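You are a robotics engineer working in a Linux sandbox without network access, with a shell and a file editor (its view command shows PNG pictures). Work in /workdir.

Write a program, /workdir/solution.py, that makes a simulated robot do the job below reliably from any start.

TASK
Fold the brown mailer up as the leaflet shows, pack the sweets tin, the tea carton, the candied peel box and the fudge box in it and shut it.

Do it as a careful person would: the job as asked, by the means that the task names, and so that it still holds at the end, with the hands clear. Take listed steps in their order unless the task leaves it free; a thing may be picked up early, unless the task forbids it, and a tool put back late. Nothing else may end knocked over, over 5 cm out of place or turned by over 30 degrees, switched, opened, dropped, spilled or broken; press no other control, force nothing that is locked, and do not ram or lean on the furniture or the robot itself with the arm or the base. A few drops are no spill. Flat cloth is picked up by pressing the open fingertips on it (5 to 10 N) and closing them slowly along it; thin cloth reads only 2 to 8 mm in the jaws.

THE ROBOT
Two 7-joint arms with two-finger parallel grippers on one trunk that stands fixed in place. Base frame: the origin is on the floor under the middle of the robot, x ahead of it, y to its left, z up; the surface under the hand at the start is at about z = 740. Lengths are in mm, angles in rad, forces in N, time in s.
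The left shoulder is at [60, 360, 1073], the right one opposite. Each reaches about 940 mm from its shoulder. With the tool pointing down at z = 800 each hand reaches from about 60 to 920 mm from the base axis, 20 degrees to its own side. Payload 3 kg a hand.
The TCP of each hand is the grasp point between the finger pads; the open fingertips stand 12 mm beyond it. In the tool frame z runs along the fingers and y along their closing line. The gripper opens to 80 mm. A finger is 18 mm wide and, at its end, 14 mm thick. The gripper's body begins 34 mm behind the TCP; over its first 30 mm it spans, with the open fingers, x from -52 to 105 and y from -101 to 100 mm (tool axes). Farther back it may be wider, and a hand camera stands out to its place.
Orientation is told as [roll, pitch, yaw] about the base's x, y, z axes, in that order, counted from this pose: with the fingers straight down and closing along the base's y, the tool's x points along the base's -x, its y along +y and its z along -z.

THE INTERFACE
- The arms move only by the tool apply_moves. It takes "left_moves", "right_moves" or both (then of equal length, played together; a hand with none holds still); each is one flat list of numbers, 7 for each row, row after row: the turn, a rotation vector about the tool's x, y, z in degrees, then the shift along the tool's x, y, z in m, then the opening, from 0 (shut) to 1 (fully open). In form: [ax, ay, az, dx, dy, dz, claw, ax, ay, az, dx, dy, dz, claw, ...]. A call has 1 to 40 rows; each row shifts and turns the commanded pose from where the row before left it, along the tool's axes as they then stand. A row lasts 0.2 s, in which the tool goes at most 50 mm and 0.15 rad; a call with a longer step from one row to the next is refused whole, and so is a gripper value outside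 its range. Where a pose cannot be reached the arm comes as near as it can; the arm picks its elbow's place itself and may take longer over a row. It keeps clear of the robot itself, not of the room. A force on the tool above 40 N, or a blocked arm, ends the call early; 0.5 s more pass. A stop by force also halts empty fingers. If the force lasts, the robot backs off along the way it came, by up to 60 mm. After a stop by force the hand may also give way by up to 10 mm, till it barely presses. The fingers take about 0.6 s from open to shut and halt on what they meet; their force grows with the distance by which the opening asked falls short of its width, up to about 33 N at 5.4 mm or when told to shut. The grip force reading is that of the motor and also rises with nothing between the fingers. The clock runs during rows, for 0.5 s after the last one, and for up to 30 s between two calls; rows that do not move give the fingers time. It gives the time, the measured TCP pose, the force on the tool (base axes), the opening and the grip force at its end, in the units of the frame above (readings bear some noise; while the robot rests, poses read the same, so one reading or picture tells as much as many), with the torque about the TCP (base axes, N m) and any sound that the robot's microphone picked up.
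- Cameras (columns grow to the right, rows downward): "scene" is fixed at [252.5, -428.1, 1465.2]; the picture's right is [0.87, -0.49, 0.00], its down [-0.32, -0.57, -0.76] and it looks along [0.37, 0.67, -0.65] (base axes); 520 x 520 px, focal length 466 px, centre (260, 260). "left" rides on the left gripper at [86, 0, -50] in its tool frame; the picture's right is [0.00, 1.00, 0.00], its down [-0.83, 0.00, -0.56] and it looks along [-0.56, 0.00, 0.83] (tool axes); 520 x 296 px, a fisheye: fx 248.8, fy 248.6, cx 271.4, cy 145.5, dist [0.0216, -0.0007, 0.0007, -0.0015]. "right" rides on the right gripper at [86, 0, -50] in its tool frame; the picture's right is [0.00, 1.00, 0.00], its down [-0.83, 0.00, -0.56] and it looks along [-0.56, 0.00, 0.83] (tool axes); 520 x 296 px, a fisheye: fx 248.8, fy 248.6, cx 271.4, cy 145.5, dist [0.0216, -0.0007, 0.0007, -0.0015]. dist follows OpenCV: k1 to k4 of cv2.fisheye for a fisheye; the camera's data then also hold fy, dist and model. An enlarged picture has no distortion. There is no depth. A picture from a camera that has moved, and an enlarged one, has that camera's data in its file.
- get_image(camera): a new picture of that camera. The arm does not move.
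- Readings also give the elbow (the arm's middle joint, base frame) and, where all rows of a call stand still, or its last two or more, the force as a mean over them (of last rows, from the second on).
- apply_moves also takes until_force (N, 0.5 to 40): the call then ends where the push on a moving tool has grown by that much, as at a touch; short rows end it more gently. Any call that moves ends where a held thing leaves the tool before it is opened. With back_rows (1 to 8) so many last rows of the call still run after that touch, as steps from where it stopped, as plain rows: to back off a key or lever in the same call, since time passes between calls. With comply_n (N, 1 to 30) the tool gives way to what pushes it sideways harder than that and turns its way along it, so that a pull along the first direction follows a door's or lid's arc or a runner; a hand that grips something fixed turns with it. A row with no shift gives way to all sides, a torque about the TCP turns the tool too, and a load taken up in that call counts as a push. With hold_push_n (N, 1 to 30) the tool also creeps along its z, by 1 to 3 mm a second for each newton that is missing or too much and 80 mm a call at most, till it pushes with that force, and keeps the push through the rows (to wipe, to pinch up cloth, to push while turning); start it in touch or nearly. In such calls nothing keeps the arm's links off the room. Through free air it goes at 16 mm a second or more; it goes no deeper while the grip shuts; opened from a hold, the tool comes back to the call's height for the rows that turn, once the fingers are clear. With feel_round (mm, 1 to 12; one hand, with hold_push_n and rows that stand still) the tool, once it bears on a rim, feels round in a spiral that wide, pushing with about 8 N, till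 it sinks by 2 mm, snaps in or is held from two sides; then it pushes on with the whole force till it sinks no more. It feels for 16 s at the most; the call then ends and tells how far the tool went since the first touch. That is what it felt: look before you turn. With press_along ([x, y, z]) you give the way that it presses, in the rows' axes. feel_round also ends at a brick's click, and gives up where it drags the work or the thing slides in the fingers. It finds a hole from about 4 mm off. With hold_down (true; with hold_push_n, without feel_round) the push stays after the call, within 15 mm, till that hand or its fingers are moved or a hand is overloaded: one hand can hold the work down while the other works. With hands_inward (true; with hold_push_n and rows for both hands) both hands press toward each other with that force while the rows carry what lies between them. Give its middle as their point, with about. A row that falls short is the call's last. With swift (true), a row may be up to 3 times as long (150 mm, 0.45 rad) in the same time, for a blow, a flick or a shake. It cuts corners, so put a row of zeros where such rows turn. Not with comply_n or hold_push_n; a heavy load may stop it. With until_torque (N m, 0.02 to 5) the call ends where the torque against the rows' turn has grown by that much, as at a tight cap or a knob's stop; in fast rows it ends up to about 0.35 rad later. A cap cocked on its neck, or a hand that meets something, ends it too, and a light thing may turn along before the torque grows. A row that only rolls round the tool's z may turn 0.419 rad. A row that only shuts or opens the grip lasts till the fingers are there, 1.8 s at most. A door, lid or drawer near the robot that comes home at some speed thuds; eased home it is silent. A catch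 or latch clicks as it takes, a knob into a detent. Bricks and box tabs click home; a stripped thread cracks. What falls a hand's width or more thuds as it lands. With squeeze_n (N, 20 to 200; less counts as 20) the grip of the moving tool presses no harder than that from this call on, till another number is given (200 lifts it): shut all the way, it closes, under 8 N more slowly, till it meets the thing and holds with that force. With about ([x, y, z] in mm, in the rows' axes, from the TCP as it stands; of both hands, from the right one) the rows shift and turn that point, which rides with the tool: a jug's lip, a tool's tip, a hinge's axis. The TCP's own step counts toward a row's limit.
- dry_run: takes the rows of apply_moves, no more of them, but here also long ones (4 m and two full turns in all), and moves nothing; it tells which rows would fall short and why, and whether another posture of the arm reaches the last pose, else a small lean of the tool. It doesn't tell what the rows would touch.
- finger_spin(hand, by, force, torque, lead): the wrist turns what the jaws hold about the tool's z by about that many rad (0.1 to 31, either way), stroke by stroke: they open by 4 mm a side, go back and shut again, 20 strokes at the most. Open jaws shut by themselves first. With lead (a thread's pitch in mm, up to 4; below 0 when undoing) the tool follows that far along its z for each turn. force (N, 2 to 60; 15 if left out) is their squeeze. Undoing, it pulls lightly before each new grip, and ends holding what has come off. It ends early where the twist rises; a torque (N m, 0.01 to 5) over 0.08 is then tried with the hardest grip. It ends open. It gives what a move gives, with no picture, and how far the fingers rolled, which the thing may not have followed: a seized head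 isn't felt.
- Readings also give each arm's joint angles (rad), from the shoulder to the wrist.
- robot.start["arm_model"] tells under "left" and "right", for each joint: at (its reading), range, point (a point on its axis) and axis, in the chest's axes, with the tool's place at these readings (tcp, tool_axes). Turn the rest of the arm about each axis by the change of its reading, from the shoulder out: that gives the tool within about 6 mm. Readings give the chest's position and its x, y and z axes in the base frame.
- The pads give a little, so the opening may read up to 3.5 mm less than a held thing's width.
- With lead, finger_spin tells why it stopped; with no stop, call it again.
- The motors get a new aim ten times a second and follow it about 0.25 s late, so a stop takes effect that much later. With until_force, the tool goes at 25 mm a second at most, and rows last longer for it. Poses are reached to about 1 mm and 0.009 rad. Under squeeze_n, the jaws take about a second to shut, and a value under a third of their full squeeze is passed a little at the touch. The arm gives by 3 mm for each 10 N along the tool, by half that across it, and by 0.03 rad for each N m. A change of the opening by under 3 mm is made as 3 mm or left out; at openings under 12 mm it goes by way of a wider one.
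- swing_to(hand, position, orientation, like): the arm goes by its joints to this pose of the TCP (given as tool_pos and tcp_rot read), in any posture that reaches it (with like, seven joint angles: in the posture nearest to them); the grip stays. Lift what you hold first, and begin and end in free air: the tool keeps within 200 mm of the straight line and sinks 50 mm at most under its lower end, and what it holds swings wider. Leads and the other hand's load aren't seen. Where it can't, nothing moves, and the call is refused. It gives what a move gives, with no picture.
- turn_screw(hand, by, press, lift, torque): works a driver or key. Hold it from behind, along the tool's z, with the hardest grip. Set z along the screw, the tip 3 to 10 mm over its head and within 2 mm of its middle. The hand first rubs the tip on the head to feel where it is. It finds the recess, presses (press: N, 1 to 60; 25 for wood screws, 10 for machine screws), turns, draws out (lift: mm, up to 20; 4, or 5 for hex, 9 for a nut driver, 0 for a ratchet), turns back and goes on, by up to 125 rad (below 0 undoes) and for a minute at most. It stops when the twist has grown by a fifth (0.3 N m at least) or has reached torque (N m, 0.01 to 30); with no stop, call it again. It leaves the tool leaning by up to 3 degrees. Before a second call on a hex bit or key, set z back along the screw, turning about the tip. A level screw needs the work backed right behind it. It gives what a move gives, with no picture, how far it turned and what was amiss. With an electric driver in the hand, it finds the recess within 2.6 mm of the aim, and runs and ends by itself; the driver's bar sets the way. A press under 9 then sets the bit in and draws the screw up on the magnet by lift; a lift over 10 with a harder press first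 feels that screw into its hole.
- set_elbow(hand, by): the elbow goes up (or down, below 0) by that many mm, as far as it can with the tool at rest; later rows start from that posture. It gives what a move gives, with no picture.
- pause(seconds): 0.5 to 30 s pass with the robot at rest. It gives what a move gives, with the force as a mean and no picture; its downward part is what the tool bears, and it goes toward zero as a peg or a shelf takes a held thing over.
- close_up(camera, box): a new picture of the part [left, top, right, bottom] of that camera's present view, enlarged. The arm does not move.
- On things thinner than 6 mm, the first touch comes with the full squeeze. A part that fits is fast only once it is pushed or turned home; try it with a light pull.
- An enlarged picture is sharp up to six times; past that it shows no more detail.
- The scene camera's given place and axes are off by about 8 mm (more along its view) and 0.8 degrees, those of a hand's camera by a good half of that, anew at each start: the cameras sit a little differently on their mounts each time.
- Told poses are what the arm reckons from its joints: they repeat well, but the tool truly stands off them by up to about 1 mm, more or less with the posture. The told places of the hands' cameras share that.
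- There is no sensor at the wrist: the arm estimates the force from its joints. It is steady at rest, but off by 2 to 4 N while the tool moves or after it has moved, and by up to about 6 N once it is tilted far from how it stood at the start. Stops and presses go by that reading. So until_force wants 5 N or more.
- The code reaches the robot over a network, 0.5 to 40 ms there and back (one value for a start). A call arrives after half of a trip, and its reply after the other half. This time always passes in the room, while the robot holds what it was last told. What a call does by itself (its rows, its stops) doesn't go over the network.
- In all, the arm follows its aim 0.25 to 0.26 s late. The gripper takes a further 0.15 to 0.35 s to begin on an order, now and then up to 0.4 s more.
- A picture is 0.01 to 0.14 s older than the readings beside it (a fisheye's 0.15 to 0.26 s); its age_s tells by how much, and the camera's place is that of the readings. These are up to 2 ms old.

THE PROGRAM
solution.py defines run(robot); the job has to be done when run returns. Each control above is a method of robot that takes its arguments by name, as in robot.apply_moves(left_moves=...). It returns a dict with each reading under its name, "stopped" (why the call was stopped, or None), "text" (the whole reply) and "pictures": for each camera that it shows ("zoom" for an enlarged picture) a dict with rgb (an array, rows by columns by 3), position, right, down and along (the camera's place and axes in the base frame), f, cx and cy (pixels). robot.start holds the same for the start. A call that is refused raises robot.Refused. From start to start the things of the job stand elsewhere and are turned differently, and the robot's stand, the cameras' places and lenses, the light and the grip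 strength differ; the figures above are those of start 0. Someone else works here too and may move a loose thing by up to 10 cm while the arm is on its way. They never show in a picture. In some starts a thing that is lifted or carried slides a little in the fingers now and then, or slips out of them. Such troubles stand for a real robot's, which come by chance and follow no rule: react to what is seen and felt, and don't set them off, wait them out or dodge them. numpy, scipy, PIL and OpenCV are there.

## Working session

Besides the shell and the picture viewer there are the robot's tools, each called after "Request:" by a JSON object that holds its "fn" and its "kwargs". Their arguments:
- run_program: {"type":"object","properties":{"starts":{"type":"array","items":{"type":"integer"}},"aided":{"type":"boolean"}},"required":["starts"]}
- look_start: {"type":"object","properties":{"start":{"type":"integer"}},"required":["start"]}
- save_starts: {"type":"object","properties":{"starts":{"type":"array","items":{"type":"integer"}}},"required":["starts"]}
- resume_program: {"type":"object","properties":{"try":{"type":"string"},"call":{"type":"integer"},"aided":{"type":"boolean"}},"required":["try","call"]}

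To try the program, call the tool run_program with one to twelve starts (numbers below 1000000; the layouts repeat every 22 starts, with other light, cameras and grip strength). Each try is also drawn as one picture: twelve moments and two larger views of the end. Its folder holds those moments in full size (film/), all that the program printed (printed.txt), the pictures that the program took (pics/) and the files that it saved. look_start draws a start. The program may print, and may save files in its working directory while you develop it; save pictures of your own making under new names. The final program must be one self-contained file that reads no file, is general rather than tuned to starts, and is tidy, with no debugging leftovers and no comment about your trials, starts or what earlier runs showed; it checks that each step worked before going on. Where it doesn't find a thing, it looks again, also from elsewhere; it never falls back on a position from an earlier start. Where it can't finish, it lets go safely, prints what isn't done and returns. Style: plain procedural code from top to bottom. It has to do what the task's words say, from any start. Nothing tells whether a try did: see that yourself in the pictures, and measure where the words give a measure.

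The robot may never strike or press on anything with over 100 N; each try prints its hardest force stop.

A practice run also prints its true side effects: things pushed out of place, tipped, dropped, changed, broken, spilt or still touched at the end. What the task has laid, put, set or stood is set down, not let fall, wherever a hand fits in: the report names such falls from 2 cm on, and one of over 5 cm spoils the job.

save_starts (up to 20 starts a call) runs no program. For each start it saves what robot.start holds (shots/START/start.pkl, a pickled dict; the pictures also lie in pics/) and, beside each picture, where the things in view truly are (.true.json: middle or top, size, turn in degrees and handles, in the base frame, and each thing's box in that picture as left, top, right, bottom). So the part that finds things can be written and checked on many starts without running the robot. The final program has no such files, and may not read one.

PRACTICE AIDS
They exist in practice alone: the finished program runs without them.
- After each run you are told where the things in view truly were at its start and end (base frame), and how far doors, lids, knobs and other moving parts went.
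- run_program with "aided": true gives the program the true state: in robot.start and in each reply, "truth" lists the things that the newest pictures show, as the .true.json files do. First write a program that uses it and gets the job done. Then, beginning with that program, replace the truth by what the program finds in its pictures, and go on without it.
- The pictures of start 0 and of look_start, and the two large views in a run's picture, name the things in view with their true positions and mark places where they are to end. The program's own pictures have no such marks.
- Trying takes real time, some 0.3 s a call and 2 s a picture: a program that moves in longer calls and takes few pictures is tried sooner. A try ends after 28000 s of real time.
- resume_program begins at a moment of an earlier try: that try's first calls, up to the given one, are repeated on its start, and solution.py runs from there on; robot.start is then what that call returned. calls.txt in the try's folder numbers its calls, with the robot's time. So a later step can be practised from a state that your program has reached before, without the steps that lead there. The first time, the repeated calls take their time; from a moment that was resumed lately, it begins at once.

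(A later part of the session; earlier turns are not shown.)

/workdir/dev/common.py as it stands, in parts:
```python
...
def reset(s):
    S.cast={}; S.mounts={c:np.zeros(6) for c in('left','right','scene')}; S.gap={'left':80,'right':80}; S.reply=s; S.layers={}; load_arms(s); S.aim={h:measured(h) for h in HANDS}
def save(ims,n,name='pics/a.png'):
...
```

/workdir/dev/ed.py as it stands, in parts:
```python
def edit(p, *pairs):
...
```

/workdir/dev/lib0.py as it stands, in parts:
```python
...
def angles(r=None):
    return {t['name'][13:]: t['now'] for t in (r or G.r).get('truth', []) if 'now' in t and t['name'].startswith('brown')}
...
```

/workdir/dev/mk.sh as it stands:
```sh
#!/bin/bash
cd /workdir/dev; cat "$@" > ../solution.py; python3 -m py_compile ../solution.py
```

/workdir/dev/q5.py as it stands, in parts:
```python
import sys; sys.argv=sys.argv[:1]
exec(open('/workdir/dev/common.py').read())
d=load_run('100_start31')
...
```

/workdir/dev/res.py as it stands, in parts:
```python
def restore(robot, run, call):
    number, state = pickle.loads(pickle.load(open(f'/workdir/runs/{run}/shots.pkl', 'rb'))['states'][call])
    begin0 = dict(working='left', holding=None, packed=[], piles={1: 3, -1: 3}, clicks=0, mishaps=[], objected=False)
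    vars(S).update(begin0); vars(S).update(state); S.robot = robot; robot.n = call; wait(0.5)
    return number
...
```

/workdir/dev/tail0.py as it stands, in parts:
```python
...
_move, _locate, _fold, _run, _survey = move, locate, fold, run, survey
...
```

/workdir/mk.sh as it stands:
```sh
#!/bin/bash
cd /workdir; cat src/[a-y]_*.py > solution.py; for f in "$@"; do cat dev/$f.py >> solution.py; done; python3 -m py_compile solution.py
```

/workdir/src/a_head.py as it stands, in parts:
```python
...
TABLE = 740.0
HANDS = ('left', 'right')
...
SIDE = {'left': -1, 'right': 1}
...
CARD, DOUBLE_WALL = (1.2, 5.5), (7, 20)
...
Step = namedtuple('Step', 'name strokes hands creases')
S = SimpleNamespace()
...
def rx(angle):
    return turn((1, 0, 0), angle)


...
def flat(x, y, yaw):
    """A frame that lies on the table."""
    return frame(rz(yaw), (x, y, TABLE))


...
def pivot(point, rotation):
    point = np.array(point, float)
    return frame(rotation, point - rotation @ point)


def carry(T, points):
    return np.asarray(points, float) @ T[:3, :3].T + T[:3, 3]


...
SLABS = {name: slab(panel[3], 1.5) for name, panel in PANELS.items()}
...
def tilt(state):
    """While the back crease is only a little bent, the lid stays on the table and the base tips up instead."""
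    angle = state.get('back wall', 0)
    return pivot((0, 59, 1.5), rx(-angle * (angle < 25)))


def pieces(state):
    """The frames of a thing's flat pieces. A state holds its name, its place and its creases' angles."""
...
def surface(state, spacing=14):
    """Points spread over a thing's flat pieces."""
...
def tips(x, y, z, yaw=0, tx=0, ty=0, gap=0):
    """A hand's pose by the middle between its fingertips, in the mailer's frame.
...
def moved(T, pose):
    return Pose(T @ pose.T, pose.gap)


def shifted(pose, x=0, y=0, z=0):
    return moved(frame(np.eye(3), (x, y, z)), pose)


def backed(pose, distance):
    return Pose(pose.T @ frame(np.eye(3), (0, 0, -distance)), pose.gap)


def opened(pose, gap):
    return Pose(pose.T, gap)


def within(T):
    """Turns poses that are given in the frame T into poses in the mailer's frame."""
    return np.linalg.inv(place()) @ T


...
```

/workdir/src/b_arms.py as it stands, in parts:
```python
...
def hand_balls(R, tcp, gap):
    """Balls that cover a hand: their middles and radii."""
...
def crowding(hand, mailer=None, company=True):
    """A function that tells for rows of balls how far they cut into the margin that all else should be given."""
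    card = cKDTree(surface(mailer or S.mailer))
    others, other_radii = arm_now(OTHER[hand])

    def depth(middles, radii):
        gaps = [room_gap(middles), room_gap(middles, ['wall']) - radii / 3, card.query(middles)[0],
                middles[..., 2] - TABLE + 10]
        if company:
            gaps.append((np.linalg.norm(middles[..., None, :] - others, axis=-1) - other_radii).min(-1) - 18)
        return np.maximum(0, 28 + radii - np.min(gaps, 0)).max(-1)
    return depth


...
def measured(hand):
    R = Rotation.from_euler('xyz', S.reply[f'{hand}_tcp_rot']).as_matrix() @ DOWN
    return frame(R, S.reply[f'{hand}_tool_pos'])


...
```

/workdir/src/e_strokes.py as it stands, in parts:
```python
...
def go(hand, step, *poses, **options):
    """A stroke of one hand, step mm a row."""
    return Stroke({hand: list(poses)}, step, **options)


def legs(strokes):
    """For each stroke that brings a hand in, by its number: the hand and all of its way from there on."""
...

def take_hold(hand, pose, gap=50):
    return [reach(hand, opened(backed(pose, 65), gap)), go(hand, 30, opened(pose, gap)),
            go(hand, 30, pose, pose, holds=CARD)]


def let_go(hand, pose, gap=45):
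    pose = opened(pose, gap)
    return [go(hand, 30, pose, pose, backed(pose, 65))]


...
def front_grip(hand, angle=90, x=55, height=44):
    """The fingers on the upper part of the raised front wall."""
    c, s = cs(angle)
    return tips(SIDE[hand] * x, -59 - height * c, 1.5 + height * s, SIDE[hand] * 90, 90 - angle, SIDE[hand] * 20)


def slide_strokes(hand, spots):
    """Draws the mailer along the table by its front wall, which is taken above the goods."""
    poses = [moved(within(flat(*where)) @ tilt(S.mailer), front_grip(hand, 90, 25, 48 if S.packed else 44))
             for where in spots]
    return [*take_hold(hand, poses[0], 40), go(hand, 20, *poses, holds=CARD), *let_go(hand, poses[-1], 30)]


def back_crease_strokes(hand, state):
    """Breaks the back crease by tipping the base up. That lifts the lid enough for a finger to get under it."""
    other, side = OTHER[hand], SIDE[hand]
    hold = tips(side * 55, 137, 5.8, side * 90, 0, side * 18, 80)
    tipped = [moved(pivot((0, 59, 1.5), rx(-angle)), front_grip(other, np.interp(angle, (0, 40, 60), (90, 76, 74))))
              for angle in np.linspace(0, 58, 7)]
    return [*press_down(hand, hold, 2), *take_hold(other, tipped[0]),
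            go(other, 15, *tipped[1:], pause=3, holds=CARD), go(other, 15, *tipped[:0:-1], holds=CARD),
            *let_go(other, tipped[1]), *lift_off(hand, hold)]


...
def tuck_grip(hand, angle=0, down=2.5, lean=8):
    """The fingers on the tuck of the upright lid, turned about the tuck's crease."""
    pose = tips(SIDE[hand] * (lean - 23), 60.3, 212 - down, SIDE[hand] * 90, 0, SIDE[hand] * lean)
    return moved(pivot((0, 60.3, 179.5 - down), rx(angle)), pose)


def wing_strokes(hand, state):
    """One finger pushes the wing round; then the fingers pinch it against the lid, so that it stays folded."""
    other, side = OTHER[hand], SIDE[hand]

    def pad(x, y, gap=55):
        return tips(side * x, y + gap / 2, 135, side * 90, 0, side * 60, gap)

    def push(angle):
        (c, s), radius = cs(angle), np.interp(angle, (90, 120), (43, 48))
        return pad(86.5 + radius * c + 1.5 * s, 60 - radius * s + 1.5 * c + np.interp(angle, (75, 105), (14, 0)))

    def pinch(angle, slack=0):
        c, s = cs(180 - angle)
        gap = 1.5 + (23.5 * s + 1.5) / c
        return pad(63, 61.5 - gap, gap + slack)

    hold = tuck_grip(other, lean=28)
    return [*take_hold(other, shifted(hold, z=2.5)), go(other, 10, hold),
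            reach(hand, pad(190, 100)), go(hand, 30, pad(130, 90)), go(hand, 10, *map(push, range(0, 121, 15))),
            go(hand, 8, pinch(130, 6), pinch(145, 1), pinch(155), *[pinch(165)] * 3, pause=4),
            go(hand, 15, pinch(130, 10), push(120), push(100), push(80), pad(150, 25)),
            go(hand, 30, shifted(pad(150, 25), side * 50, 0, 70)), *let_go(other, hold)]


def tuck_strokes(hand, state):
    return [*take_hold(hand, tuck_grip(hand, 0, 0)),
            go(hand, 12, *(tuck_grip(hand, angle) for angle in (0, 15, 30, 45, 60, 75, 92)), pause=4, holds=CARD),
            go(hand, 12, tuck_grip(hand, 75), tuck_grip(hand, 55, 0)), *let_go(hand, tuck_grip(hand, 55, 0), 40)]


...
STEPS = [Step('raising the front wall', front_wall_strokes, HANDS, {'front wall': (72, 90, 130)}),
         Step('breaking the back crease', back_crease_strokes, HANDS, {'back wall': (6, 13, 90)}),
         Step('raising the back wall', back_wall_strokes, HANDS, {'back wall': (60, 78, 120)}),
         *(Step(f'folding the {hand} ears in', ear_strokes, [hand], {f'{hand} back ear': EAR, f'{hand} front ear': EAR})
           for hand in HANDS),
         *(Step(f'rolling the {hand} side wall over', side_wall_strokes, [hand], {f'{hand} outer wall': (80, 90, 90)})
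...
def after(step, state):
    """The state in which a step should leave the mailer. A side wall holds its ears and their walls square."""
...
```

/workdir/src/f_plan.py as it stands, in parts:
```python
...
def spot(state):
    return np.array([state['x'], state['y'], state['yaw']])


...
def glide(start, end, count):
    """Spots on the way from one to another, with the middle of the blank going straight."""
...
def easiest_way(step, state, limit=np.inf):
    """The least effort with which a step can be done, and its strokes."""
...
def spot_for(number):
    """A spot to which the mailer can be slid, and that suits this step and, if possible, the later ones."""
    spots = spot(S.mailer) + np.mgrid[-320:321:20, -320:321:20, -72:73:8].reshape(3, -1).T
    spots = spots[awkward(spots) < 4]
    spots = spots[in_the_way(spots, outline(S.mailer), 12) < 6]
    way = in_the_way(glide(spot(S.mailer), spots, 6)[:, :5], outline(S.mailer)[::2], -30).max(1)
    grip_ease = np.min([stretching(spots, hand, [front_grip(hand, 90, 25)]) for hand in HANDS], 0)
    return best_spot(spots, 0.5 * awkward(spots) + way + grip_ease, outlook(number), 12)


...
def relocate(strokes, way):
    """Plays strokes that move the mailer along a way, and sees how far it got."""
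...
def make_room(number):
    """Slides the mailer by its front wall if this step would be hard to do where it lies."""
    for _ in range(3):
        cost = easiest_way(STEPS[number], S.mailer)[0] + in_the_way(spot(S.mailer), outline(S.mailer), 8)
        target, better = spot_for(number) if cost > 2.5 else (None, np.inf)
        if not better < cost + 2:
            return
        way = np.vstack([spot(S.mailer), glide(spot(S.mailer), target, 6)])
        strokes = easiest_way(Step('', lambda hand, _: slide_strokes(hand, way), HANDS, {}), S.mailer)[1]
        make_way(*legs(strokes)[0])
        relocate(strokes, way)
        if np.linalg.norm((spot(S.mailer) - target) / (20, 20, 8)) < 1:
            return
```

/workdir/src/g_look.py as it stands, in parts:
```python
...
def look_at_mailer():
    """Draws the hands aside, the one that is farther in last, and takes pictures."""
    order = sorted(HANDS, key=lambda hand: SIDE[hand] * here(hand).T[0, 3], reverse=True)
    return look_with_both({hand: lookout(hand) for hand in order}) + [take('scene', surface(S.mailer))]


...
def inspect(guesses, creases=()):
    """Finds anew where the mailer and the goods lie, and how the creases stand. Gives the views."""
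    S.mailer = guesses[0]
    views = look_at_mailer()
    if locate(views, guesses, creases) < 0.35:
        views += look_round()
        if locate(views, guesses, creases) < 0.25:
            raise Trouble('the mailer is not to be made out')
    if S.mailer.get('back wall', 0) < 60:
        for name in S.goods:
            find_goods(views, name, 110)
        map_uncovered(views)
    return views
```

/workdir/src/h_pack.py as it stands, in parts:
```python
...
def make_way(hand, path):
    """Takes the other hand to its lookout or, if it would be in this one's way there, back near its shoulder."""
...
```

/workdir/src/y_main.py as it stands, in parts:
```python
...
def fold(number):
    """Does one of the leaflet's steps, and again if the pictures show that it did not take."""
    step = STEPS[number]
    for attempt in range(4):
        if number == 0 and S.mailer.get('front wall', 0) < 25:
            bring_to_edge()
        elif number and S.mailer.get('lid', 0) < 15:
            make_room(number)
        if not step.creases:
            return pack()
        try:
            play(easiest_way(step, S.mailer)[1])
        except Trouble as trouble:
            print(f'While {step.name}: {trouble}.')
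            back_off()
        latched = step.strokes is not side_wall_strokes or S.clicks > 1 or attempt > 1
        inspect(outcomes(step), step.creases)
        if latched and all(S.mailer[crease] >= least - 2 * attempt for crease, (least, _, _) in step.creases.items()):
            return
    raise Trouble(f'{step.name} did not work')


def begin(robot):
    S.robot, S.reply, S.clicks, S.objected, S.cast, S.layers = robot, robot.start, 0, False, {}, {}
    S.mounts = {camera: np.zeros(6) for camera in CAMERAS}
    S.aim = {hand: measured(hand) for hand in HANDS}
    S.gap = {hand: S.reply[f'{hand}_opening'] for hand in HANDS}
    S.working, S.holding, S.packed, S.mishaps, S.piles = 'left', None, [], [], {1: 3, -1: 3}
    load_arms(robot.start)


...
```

View /workdir/pics/a.png

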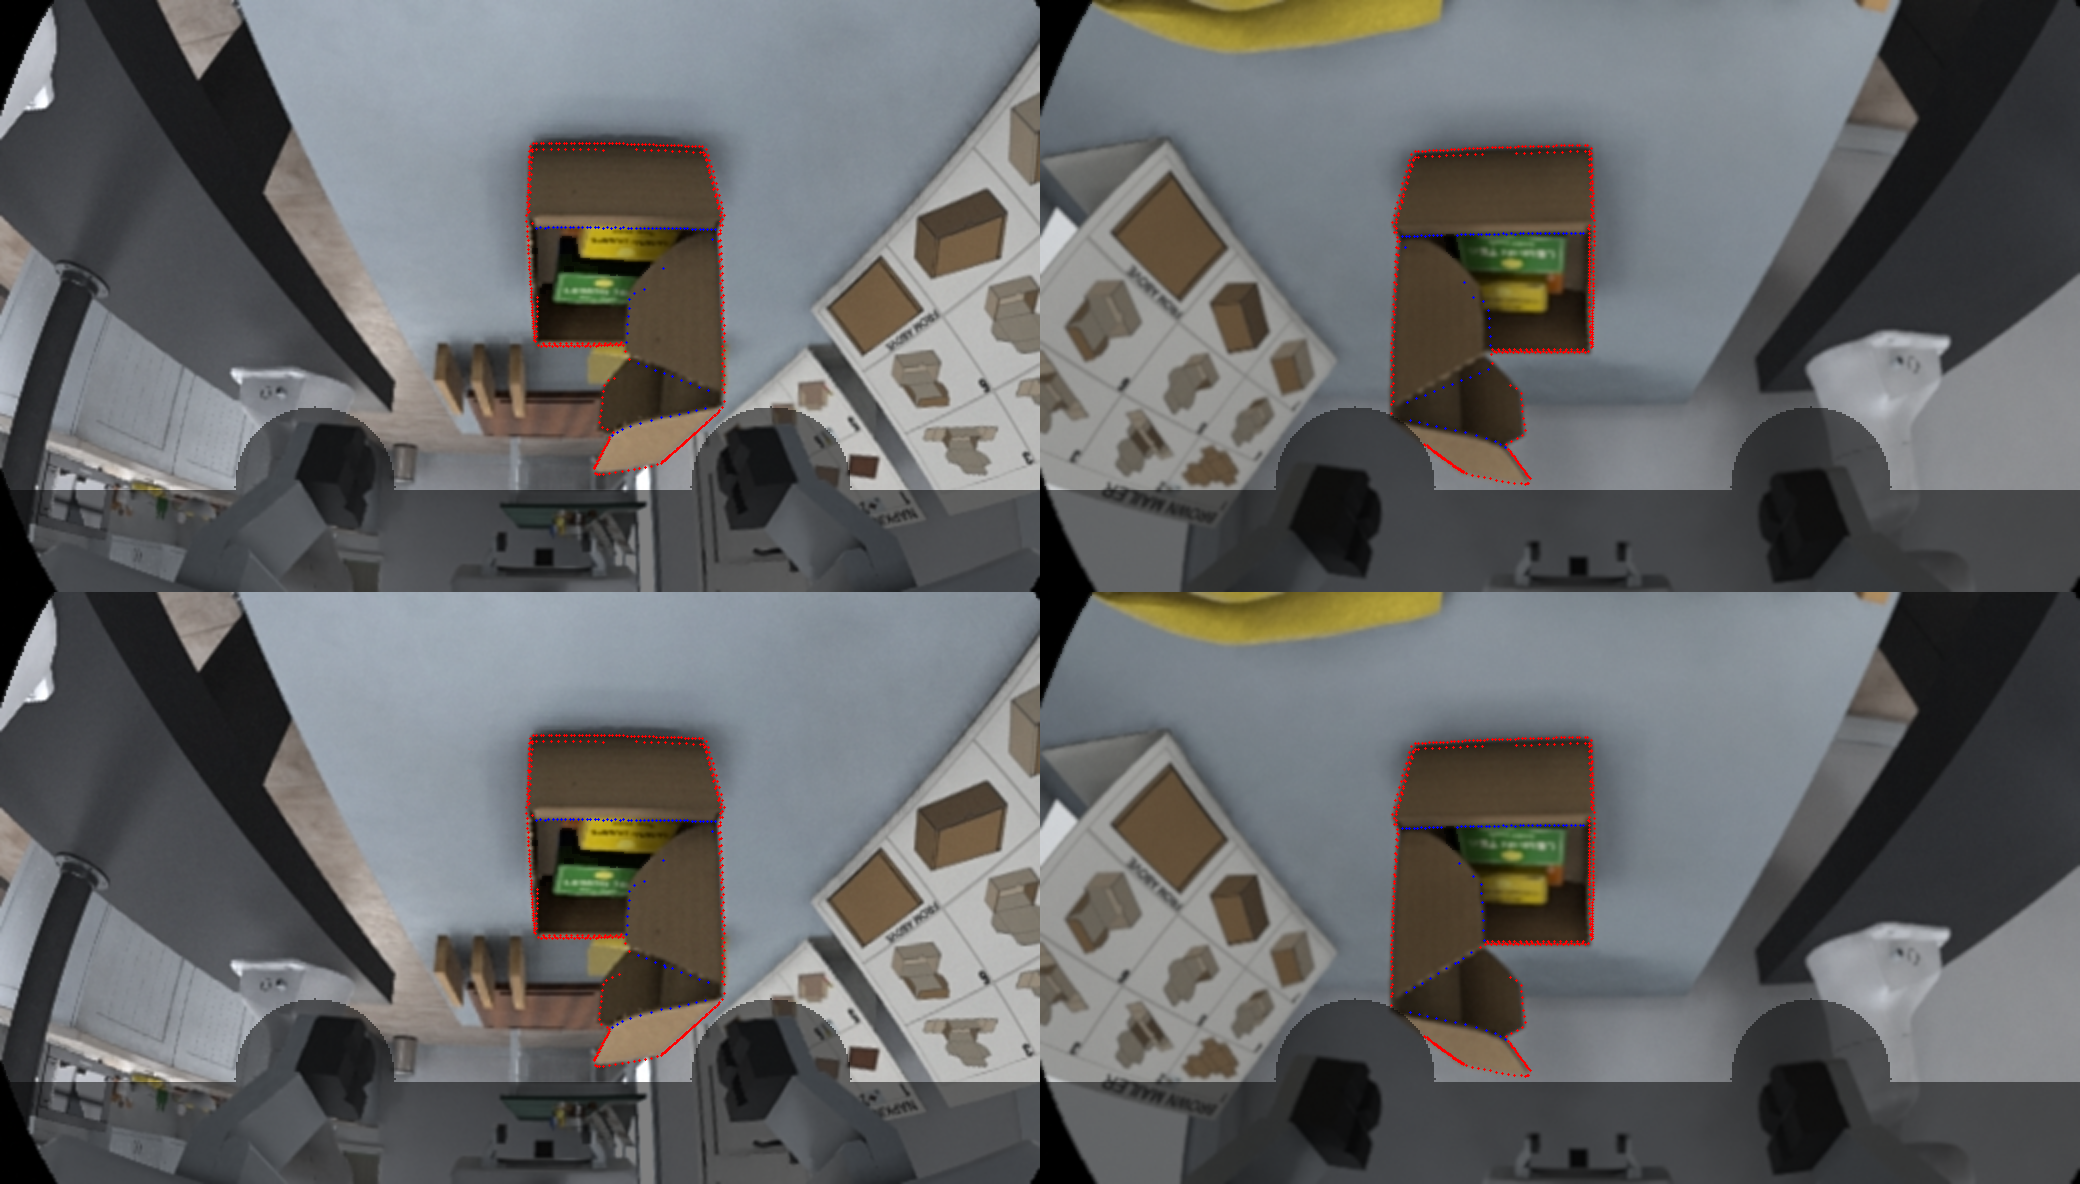

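```bash
cd /workdir; cat > /tmp/e.py <<'E'
import sys; sys.path.insert(0,'dev'); from ed import edit
edit('src/e_strokes.py',
("def take_hold(hand, pose, gap=50):","def take_hold(hand, pose, gap=50, holds=CARD):"),
("go(hand, 30, pose, pose, holds=CARD)]\n\n\ndef let_go","go(hand, 30, pose, pose, holds=holds)]\n\n\ndef let_go"),
(("def slide_strokes","def back_crease_strokes"),'''def slide_grip(hand):
    """The fingers on the front wall; once the box is packed, on a side wall and leaning away from the lid's flaps."""
    return tips(SIDE[hand] * 88.5, -28, 48, 0, 25) if S.packed else front_grip(hand, 90, 25)


def slide_strokes(hand, spots):
    """Draws the mailer along the table by one of its walls."""
    poses = [moved(within(flat(*where)) @ tilt(S.mailer), slide_grip(hand)) for where in spots]
    gap, holds = (34, DOUBLE_WALL) if S.packed else (40, CARD)
    return [*take_hold(hand, poses[0], gap, holds), go(hand, 20, *poses, holds=holds), *let_go(hand, poses[-1], 30)]


'''),
('''    hold = tuck_grip(other, lean=28)
    return [*take_hold(other, shifted(hold, z=2.5)), go(other, 10, hold),
''','''    tuck = max(0, state.get('tuck', 0) - 10)
    taken = moved(pivot((0, 60, 64.5), rx(state.get('lid', 0))), tuck_grip(other, tuck, 0, 28))
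    hold = tuck_grip(other, min(tuck, 40), lean=28)
    return [*take_hold(other, taken), go(other, 10, hold),
'''),
('''    return [*take_hold(hand, tuck_grip(hand, 0, 0)),
            go(hand, 12, *(tuck_grip(hand, angle) for angle in (0, 15, 30, 45, 60, 75, 92)), pause=4, holds=CARD),
''','''    angles = np.linspace(max(0, state.get('tuck', 0) - 5), 92, 7)
    return [*take_hold(hand, tuck_grip(hand, angles[0], 0)),
            go(hand, 12, *(tuck_grip(hand, angle) for angle in angles), pause=4, holds=CARD),
'''))
edit('src/f_plan.py',("[front_grip(hand, 90, 25)]","[slide_grip(hand)]"),
('"""Slides the mailer by its front wall if','"""Slides the mailer if'))
edit('src/b_arms.py',("card = cKDTree(surface(mailer or S.mailer))\n    others","card = cKDTree(np.vstack([surface(state) for state in [mailer or S.mailer] + S.doubts]))\n    others"))
edit('src/g_look.py',("""    S.mailer = guesses[0]
    views = look_at_mailer()
""","""    S.mailer, *S.doubts = guesses
    views, S.doubts = look_at_mailer(), []
"""))
edit('src/y_main.py',("""        elif number and S.mailer.get('lid', 0) < 15:
            make_room(number)
""","""        elif number and S.mailer.get('lid', 0) < 25:
            if attempt and step.strokes is lid_strokes and not S.objected:
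                for wing in (number - 3, number - 2):
                    fold(wing)
            make_room(number)
"""),("S.working, S.holding, S.packed, S.mishaps, S.piles = 'left', None, [], [], {1: 3, -1: 3}","S.working, S.holding, S.piles = 'left', None, {1: 3, -1: 3}\n    S.packed, S.mishaps, S.doubts = [], [], []"))
edit('dev/res.py',("objected=False)","objected=False, doubts=[])"))
edit('dev/common.py',("S.layers={};","S.layers={}; S.doubts=[];"))
E
python3 /tmp/e.py; cat > dev/q6.py <<'E'
import sys; sys.argv=sys.argv[:1]
exec(open('/workdir/dev/common.py').read())
st=dict(name='mailer',x=0,y=0,yaw=0)
for s in STEPS[:11]: st=after(s,st)
S.packed=[1]
for tk in (40,52,90):
  for lid in (0,10,24):
    m={**st,'tuck':tk,'lid':lid}
    fr={k:T for k,T in pieces(m).items() if k in('lid','tuck','left wing','right wing')}
    pts=np.vstack([carry(T,SLABS[k].points) for k,T in fr.items()])-(0,0,TABLE); card=cKDTree(pts)
    out=[]
    for b in (0,30,65,120):
        p=opened(backed(slide_grip('right'),b),34); mm,r=hand_balls(p.T[:3,:3],p.T[:3,3],p.gap); g=card.query(mm)[0]-r; out.append((round(g.min()),int(g.argmin())))
    print(tk,lid,out)
for tk in (0,52,80):
    m={**st,'tuck':tk}; W=wing_strokes('right',m); h=W[3].paths['left'][0]; a,ra=hand_balls(h.T[:3,:3],h.T[:3,3],0)
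    gs=[]
    for s_ in W[4:]:
        for p in s_.paths.get('right',[]):
            b,rb=hand_balls(p.T[:3,:3],p.T[:3,3],p.gap); gs.append((np.linalg.norm(a[:,None]-b,axis=2)-ra[:,None]-rb).min())
    box=cKDTree(np.vstack([carry(T,SLABS[k].points) for k,T in pieces(m).items() if k not in('tuck','lid')])-(0,0,TABLE))
    t=W[1].paths['left'][0]; c,rc=hand_balls(t.T[:3,:3],t.T[:3,3],50)
    print('tuck',tk,'hands',round(min(gs)),'hold-box',(box.query(a)[0]-ra).min().round(),'take-box',(box.query(c)[0]-rc).min().round(),(box.query(c)[0]-rc).argmin())
E
python3 dev/q6.py
```

```text
40 0 [(10, 16), (24, 16), (50, 16), (81, 2)]
40 10 [(-2, 16), (14, 16), (37, 16), (62, 16)]
40 24 [(-12, 17), (11, 16), (5, 16), (40, 3)]
52 0 [(10, 16), (24, 16), (50, 16), (78, 16)]
52 10 [(-2, 16), (14, 16), (29, 16), (60, 16)]
52 24 [(-11, 17), (4, 16), (6, 16), (35, 2)]
90 0 [(10, 16), (24, 16), (42, 16), (77, 2)]
90 10 [(-2, 16), (12, 16), (30, 16), (57, 2)]
90 24 [(-9, 16), (-1, 16), (18, 3), (38, 2)]
tuck 0 hands 88 hold-box 51.0 take-box 53.0 14
tuck 52 hands 84 hold-box 47.0 take-box 48.0 14
tuck 80 hands 84 hold-box 47.0 take-box 36.0 14
```

```bash
cd /workdir; cat > /tmp/e.py <<'E'
import sys; sys.path.insert(0,'dev'); from ed import edit
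edit('src/e_strokes.py',("tips(SIDE[hand] * 88.5, -28, 48, 0, 25)","tips(SIDE[hand] * 88.5, -30, 48, 0, 32)"))
edit('src/y_main.py',(("        elif number and S.mailer.get('lid', 0) < 25:","        if not step.creases"),"""        if attempt and step.strokes is lid_strokes and S.mailer.get('lid', 0) < 25 and not S.objected:
            print('The lid did not go down; its wings are folded anew.')
            fold(number - 3)
            fold(number - 2)
        if number and S.mailer.get('lid', 0) < 15:
            make_room(number)
"""))
E
python3 /tmp/e.py; python3 dev/q6.py | head -6
cat > dev/s_lid.py <<'E'

def main(robot):
    if robot.start['clock'] < 1: return _run(robot)
    restore(robot, '100_start31', 438); robot.n = 470
    S.mailer.update(x=503.6, y=75.4, yaw=-89.4, lid=8, tuck=72)
    S.aim = {h: measured(h) for h in HANDS}; S.gap = dict(left=80, right=80)
    fold(8); fold(9); st('wings', only=['wing', 'lid', 'tuck'])
    way = np.vstack([spot(S.mailer), glide(spot(S.mailer), spot(S.mailer) + (-40, -50, -10), 6)])
    strokes = easiest_way(Step('', lambda hand, _: slide_strokes(hand, way), HANDS, {}), S.mailer)[1]
    make_way(*legs(strokes)[0]); relocate(strokes, way); print('wanted', way[-1]); st('slid', only=['wing', 'lid', 'tuck'])
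    fold(11); st('lid', only=['wing', 'lid', 'tuck'])
E
./mk.sh tail0 res s_lid
```

```text
40 0 [(22, 16), (38, 16), (65, 16), (96, 2)]
40 10 [(10, 16), (28, 16), (55, 16), (83, 16)]
40 24 [(-3, 16), (21, 16), (21, 16), (60, 3)]
52 0 [(22, 16), (38, 16), (65, 16), (96, 2)]
52 10 [(10, 16), (28, 16), (47, 16), (79, 16)]
52 24 [(-3, 16), (12, 16), (18, 16), (52, 2)]
```

Request:
{"fn": "resume_program", "kwargs": {"try": "100_start31", "call": 470, "aided": true}}

```text
start 31: the program ran to its end; ended at 1108 s after 183 calls; force stops 2, the hardest at 44 N; side effects: none; picture: runs/101_start31/film.png
truly, at the start (base frame, mm): brown mailer middle [408.0, 125.0, 741.0], turned -118.0 degrees; sweets tin middle [452.0, 483.0, 750.0], turned 135.0 degrees; brown mailer inside top [411.0, 123.0, 743.0], turned -118.0 degrees; tea carton middle [575.0, 464.0, 750.0], turned 3.0 degrees; candied peel box middle [614.0, 247.0, 749.0], turned -63.0 degrees; fudge box middle [474.0, 391.0, 750.0], turned 156.0 degrees; brown mailer back wall middle [488.0, 82.0, 741.0], turned to -0.0 degrees (shut 90.0, open 0.0); brown mailer lid middle [566.0, 40.0, 741.0], turned to -0.0 degrees (shut 90.0, open 0.0); brown mailer left back ear middle [542.0, 185.0, 741.0], turned to 0.0 degrees (shut 90.0, open 0.0); brown mailer right back ear middle [431.0, -20.0, 741.0], turned to 0.0 degrees (shut 90.0, open 0.0); brown mailer left outer wall middle [468.0, 235.0, 741.0], turned to -0.0 degrees (shut 90.0, open 0.0); brown mailer left lid wing middle [616.0, 132.0, 741.0], turned to 0.0 degrees (shut 90.0, open 0.0); brown mailer right outer wall middle [348.0, 15.0, 741.0], turned to -0.0 degrees (shut 90.0, open 0.0); brown mailer right lid wing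 middle [516.0, -53.0, 741.0], turned to 0.0 degrees (shut 90.0, open 0.0); brown mailer front wall middle [329.0, 168.0, 741.0], turned to 0.0 degrees (shut 90.0, open 0.0); brown mailer left wall top middle [484.0, 266.0, 741.0], turned to 0.0 degrees (shut 90.0, open 0.0)
truly, at the end (base frame, mm): brown mailer middle [436.0, 145.0, 741.0], turned -85.0 degrees; brown mailer left wall top middle [428.0, 235.0, 805.0], turned to 78.4 degrees (shut 90.0, open 0.0); brown mailer right wall top middle [443.0, 55.0, 805.0], turned to 90.1 degrees (shut 90.0, open 0.0); brown mailer left outer wall middle [428.0, 238.0, 773.0], turned to 89.7 degrees (shut 90.0, open 0.0); brown mailer right outer wall middle [444.0, 52.0, 773.0], turned to 89.6 degrees (shut 90.0, open 0.0); brown mailer left inner wall middle [429.0, 231.0, 775.0], turned to 100.9 degrees (shut 90.0, open 0.0); brown mailer right lid wing middle [443.0, 65.0, 780.0], turned to 94.9 degrees (shut 90.0, open 0.0); brown mailer right inner wall middle [443.0, 59.0, 774.0], turned to 89.3 degrees (shut 90.0, open 0.0); holder side middle [417.0, -235.0, 766.0], turned -90.0 degrees; holder side middle [371.0, -235.0, 766.0], turned -90.0 degrees; holder side middle [325.0, -235.0, 766.0], turned -90.0 degrees; brown mailer lid middle [436.0, 145.0, 803.0], turned to 90.1 degrees (shut 90.0, open 0.0); brown mailer tuck flap middle [380.0, 140.0, 774.0], turned to 89.5 degrees (shut 90.0, open 0.0); brown mailer front wall middle [377.0, 140.0, 773.0], turned to 89.1 degrees (shut 90.0, open 0.0); napkin middle [622.0, -208.0, 757.0], its own corners [[635.0, -226.0, 740.0], [663.0, -303.0, 768.0], [517.0, -308.0, 741.0], [539.0, -131.0, 741.0]], 32% lying open
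truly, parts that move: brown mailer back wall turns from 90 (shut) to 0 (open) degrees: -0 at the start, -0 to 138.5 on the way, 91.2 at the end; brown mailer lid turns from 90 (shut) to 0 (open) degrees: -0 at the start, -1.7 to 90.1 on the way, 90.1 at the end; brown mailer left back ear turns from 90 (shut) to 0 (open) degrees: 0 at the start, -5.9 to 132.1 on the way, 89.5 at the end; brown mailer right back ear turns from 90 (shut) to 0 (open) degrees: 0 at the start, -5.9 to 129.9 on the way, 89.5 at the end; brown mailer left outer wall turns from 90 (shut) to 0 (open) degrees: -0 at the start, -0.1 to 90.4 on the way, 89.7 at the end; brown mailer left lid wing turns from 90 (shut) to 0 (open) degrees: 0 at the start, -0.1 to 165.6 on the way, 95.9 at the end; brown mailer right outer wall turns from 90 (shut) to 0 (open) degrees: -0 at the start, -1 to 90.4 on the way, 89.6 at the end; brown mailer right lid wing turns from 90 (shut) to 0 (open) degrees: 0 at the start, 0 to 169.4 on the way, 94.9 at the end
--8@470 [489] q0.66 [463.  77. -97.]   | off 0.5,-0.2,-0.5 rw!78 rwt!92
[515] q0.58 98    | off 0.7,0.0,-0.2 rw!78 rwt!92 t!58
--9@515 [533] q0.64 [460.  -4. -73.]   | off 1.6,-0.1,0.0 rw!78 rwt!91 riw!89
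[559] q0.67 100    | off 1.9,0.3,0.5 rwt!91 riw!89
[wings 562] r[219 -47 230] F[ 1 0 -1] o79.9 | rw=95 lw=96 t=58 M(-1.9,-0.3,-0.5) 
[579] q0.59 [421. -58. -83.]   | off 2.0,0.6,-0.2 rwt!91 riw!89
wanted [418.8 -54.7 -83.5]
[slid 582] r[217 -53 230] F[ 1 -1 -1] o79.9 | rw=95 lw=96 t=58 l=4 M(-2.0,-0.6,0.2) 
--11@582 [600] q0.63 [490. 142. -88.]   | off 1.2,-0.2,-0.1 rwt!90 riw!89
   STOP 613 apply_moves stopped in row 8 (left hand): the force on the tool passed its limit at 44 N (the readings
While shutting the lid: stopped in row 8 (left hand): the force on the tool passed its limit at 44 N (the readings are from after the stop).
[625] q0.66 37 75    | off 0.2,-0.3,0.2 rwt!90 riw!89
[649] q0.68 87 89    | off -0.4,-0.8,-0.2 rwt!90 riw!89
[lid 652] l[-222 -42 230] F[-1 -1 0] o79.9 | r[218 -53 230] F[-1 -1 0] o79.9 | rw=95 l=90 t=90 M(0.4,0.8,0.2) 
real 476 cpu 47 clock 1104.9
```

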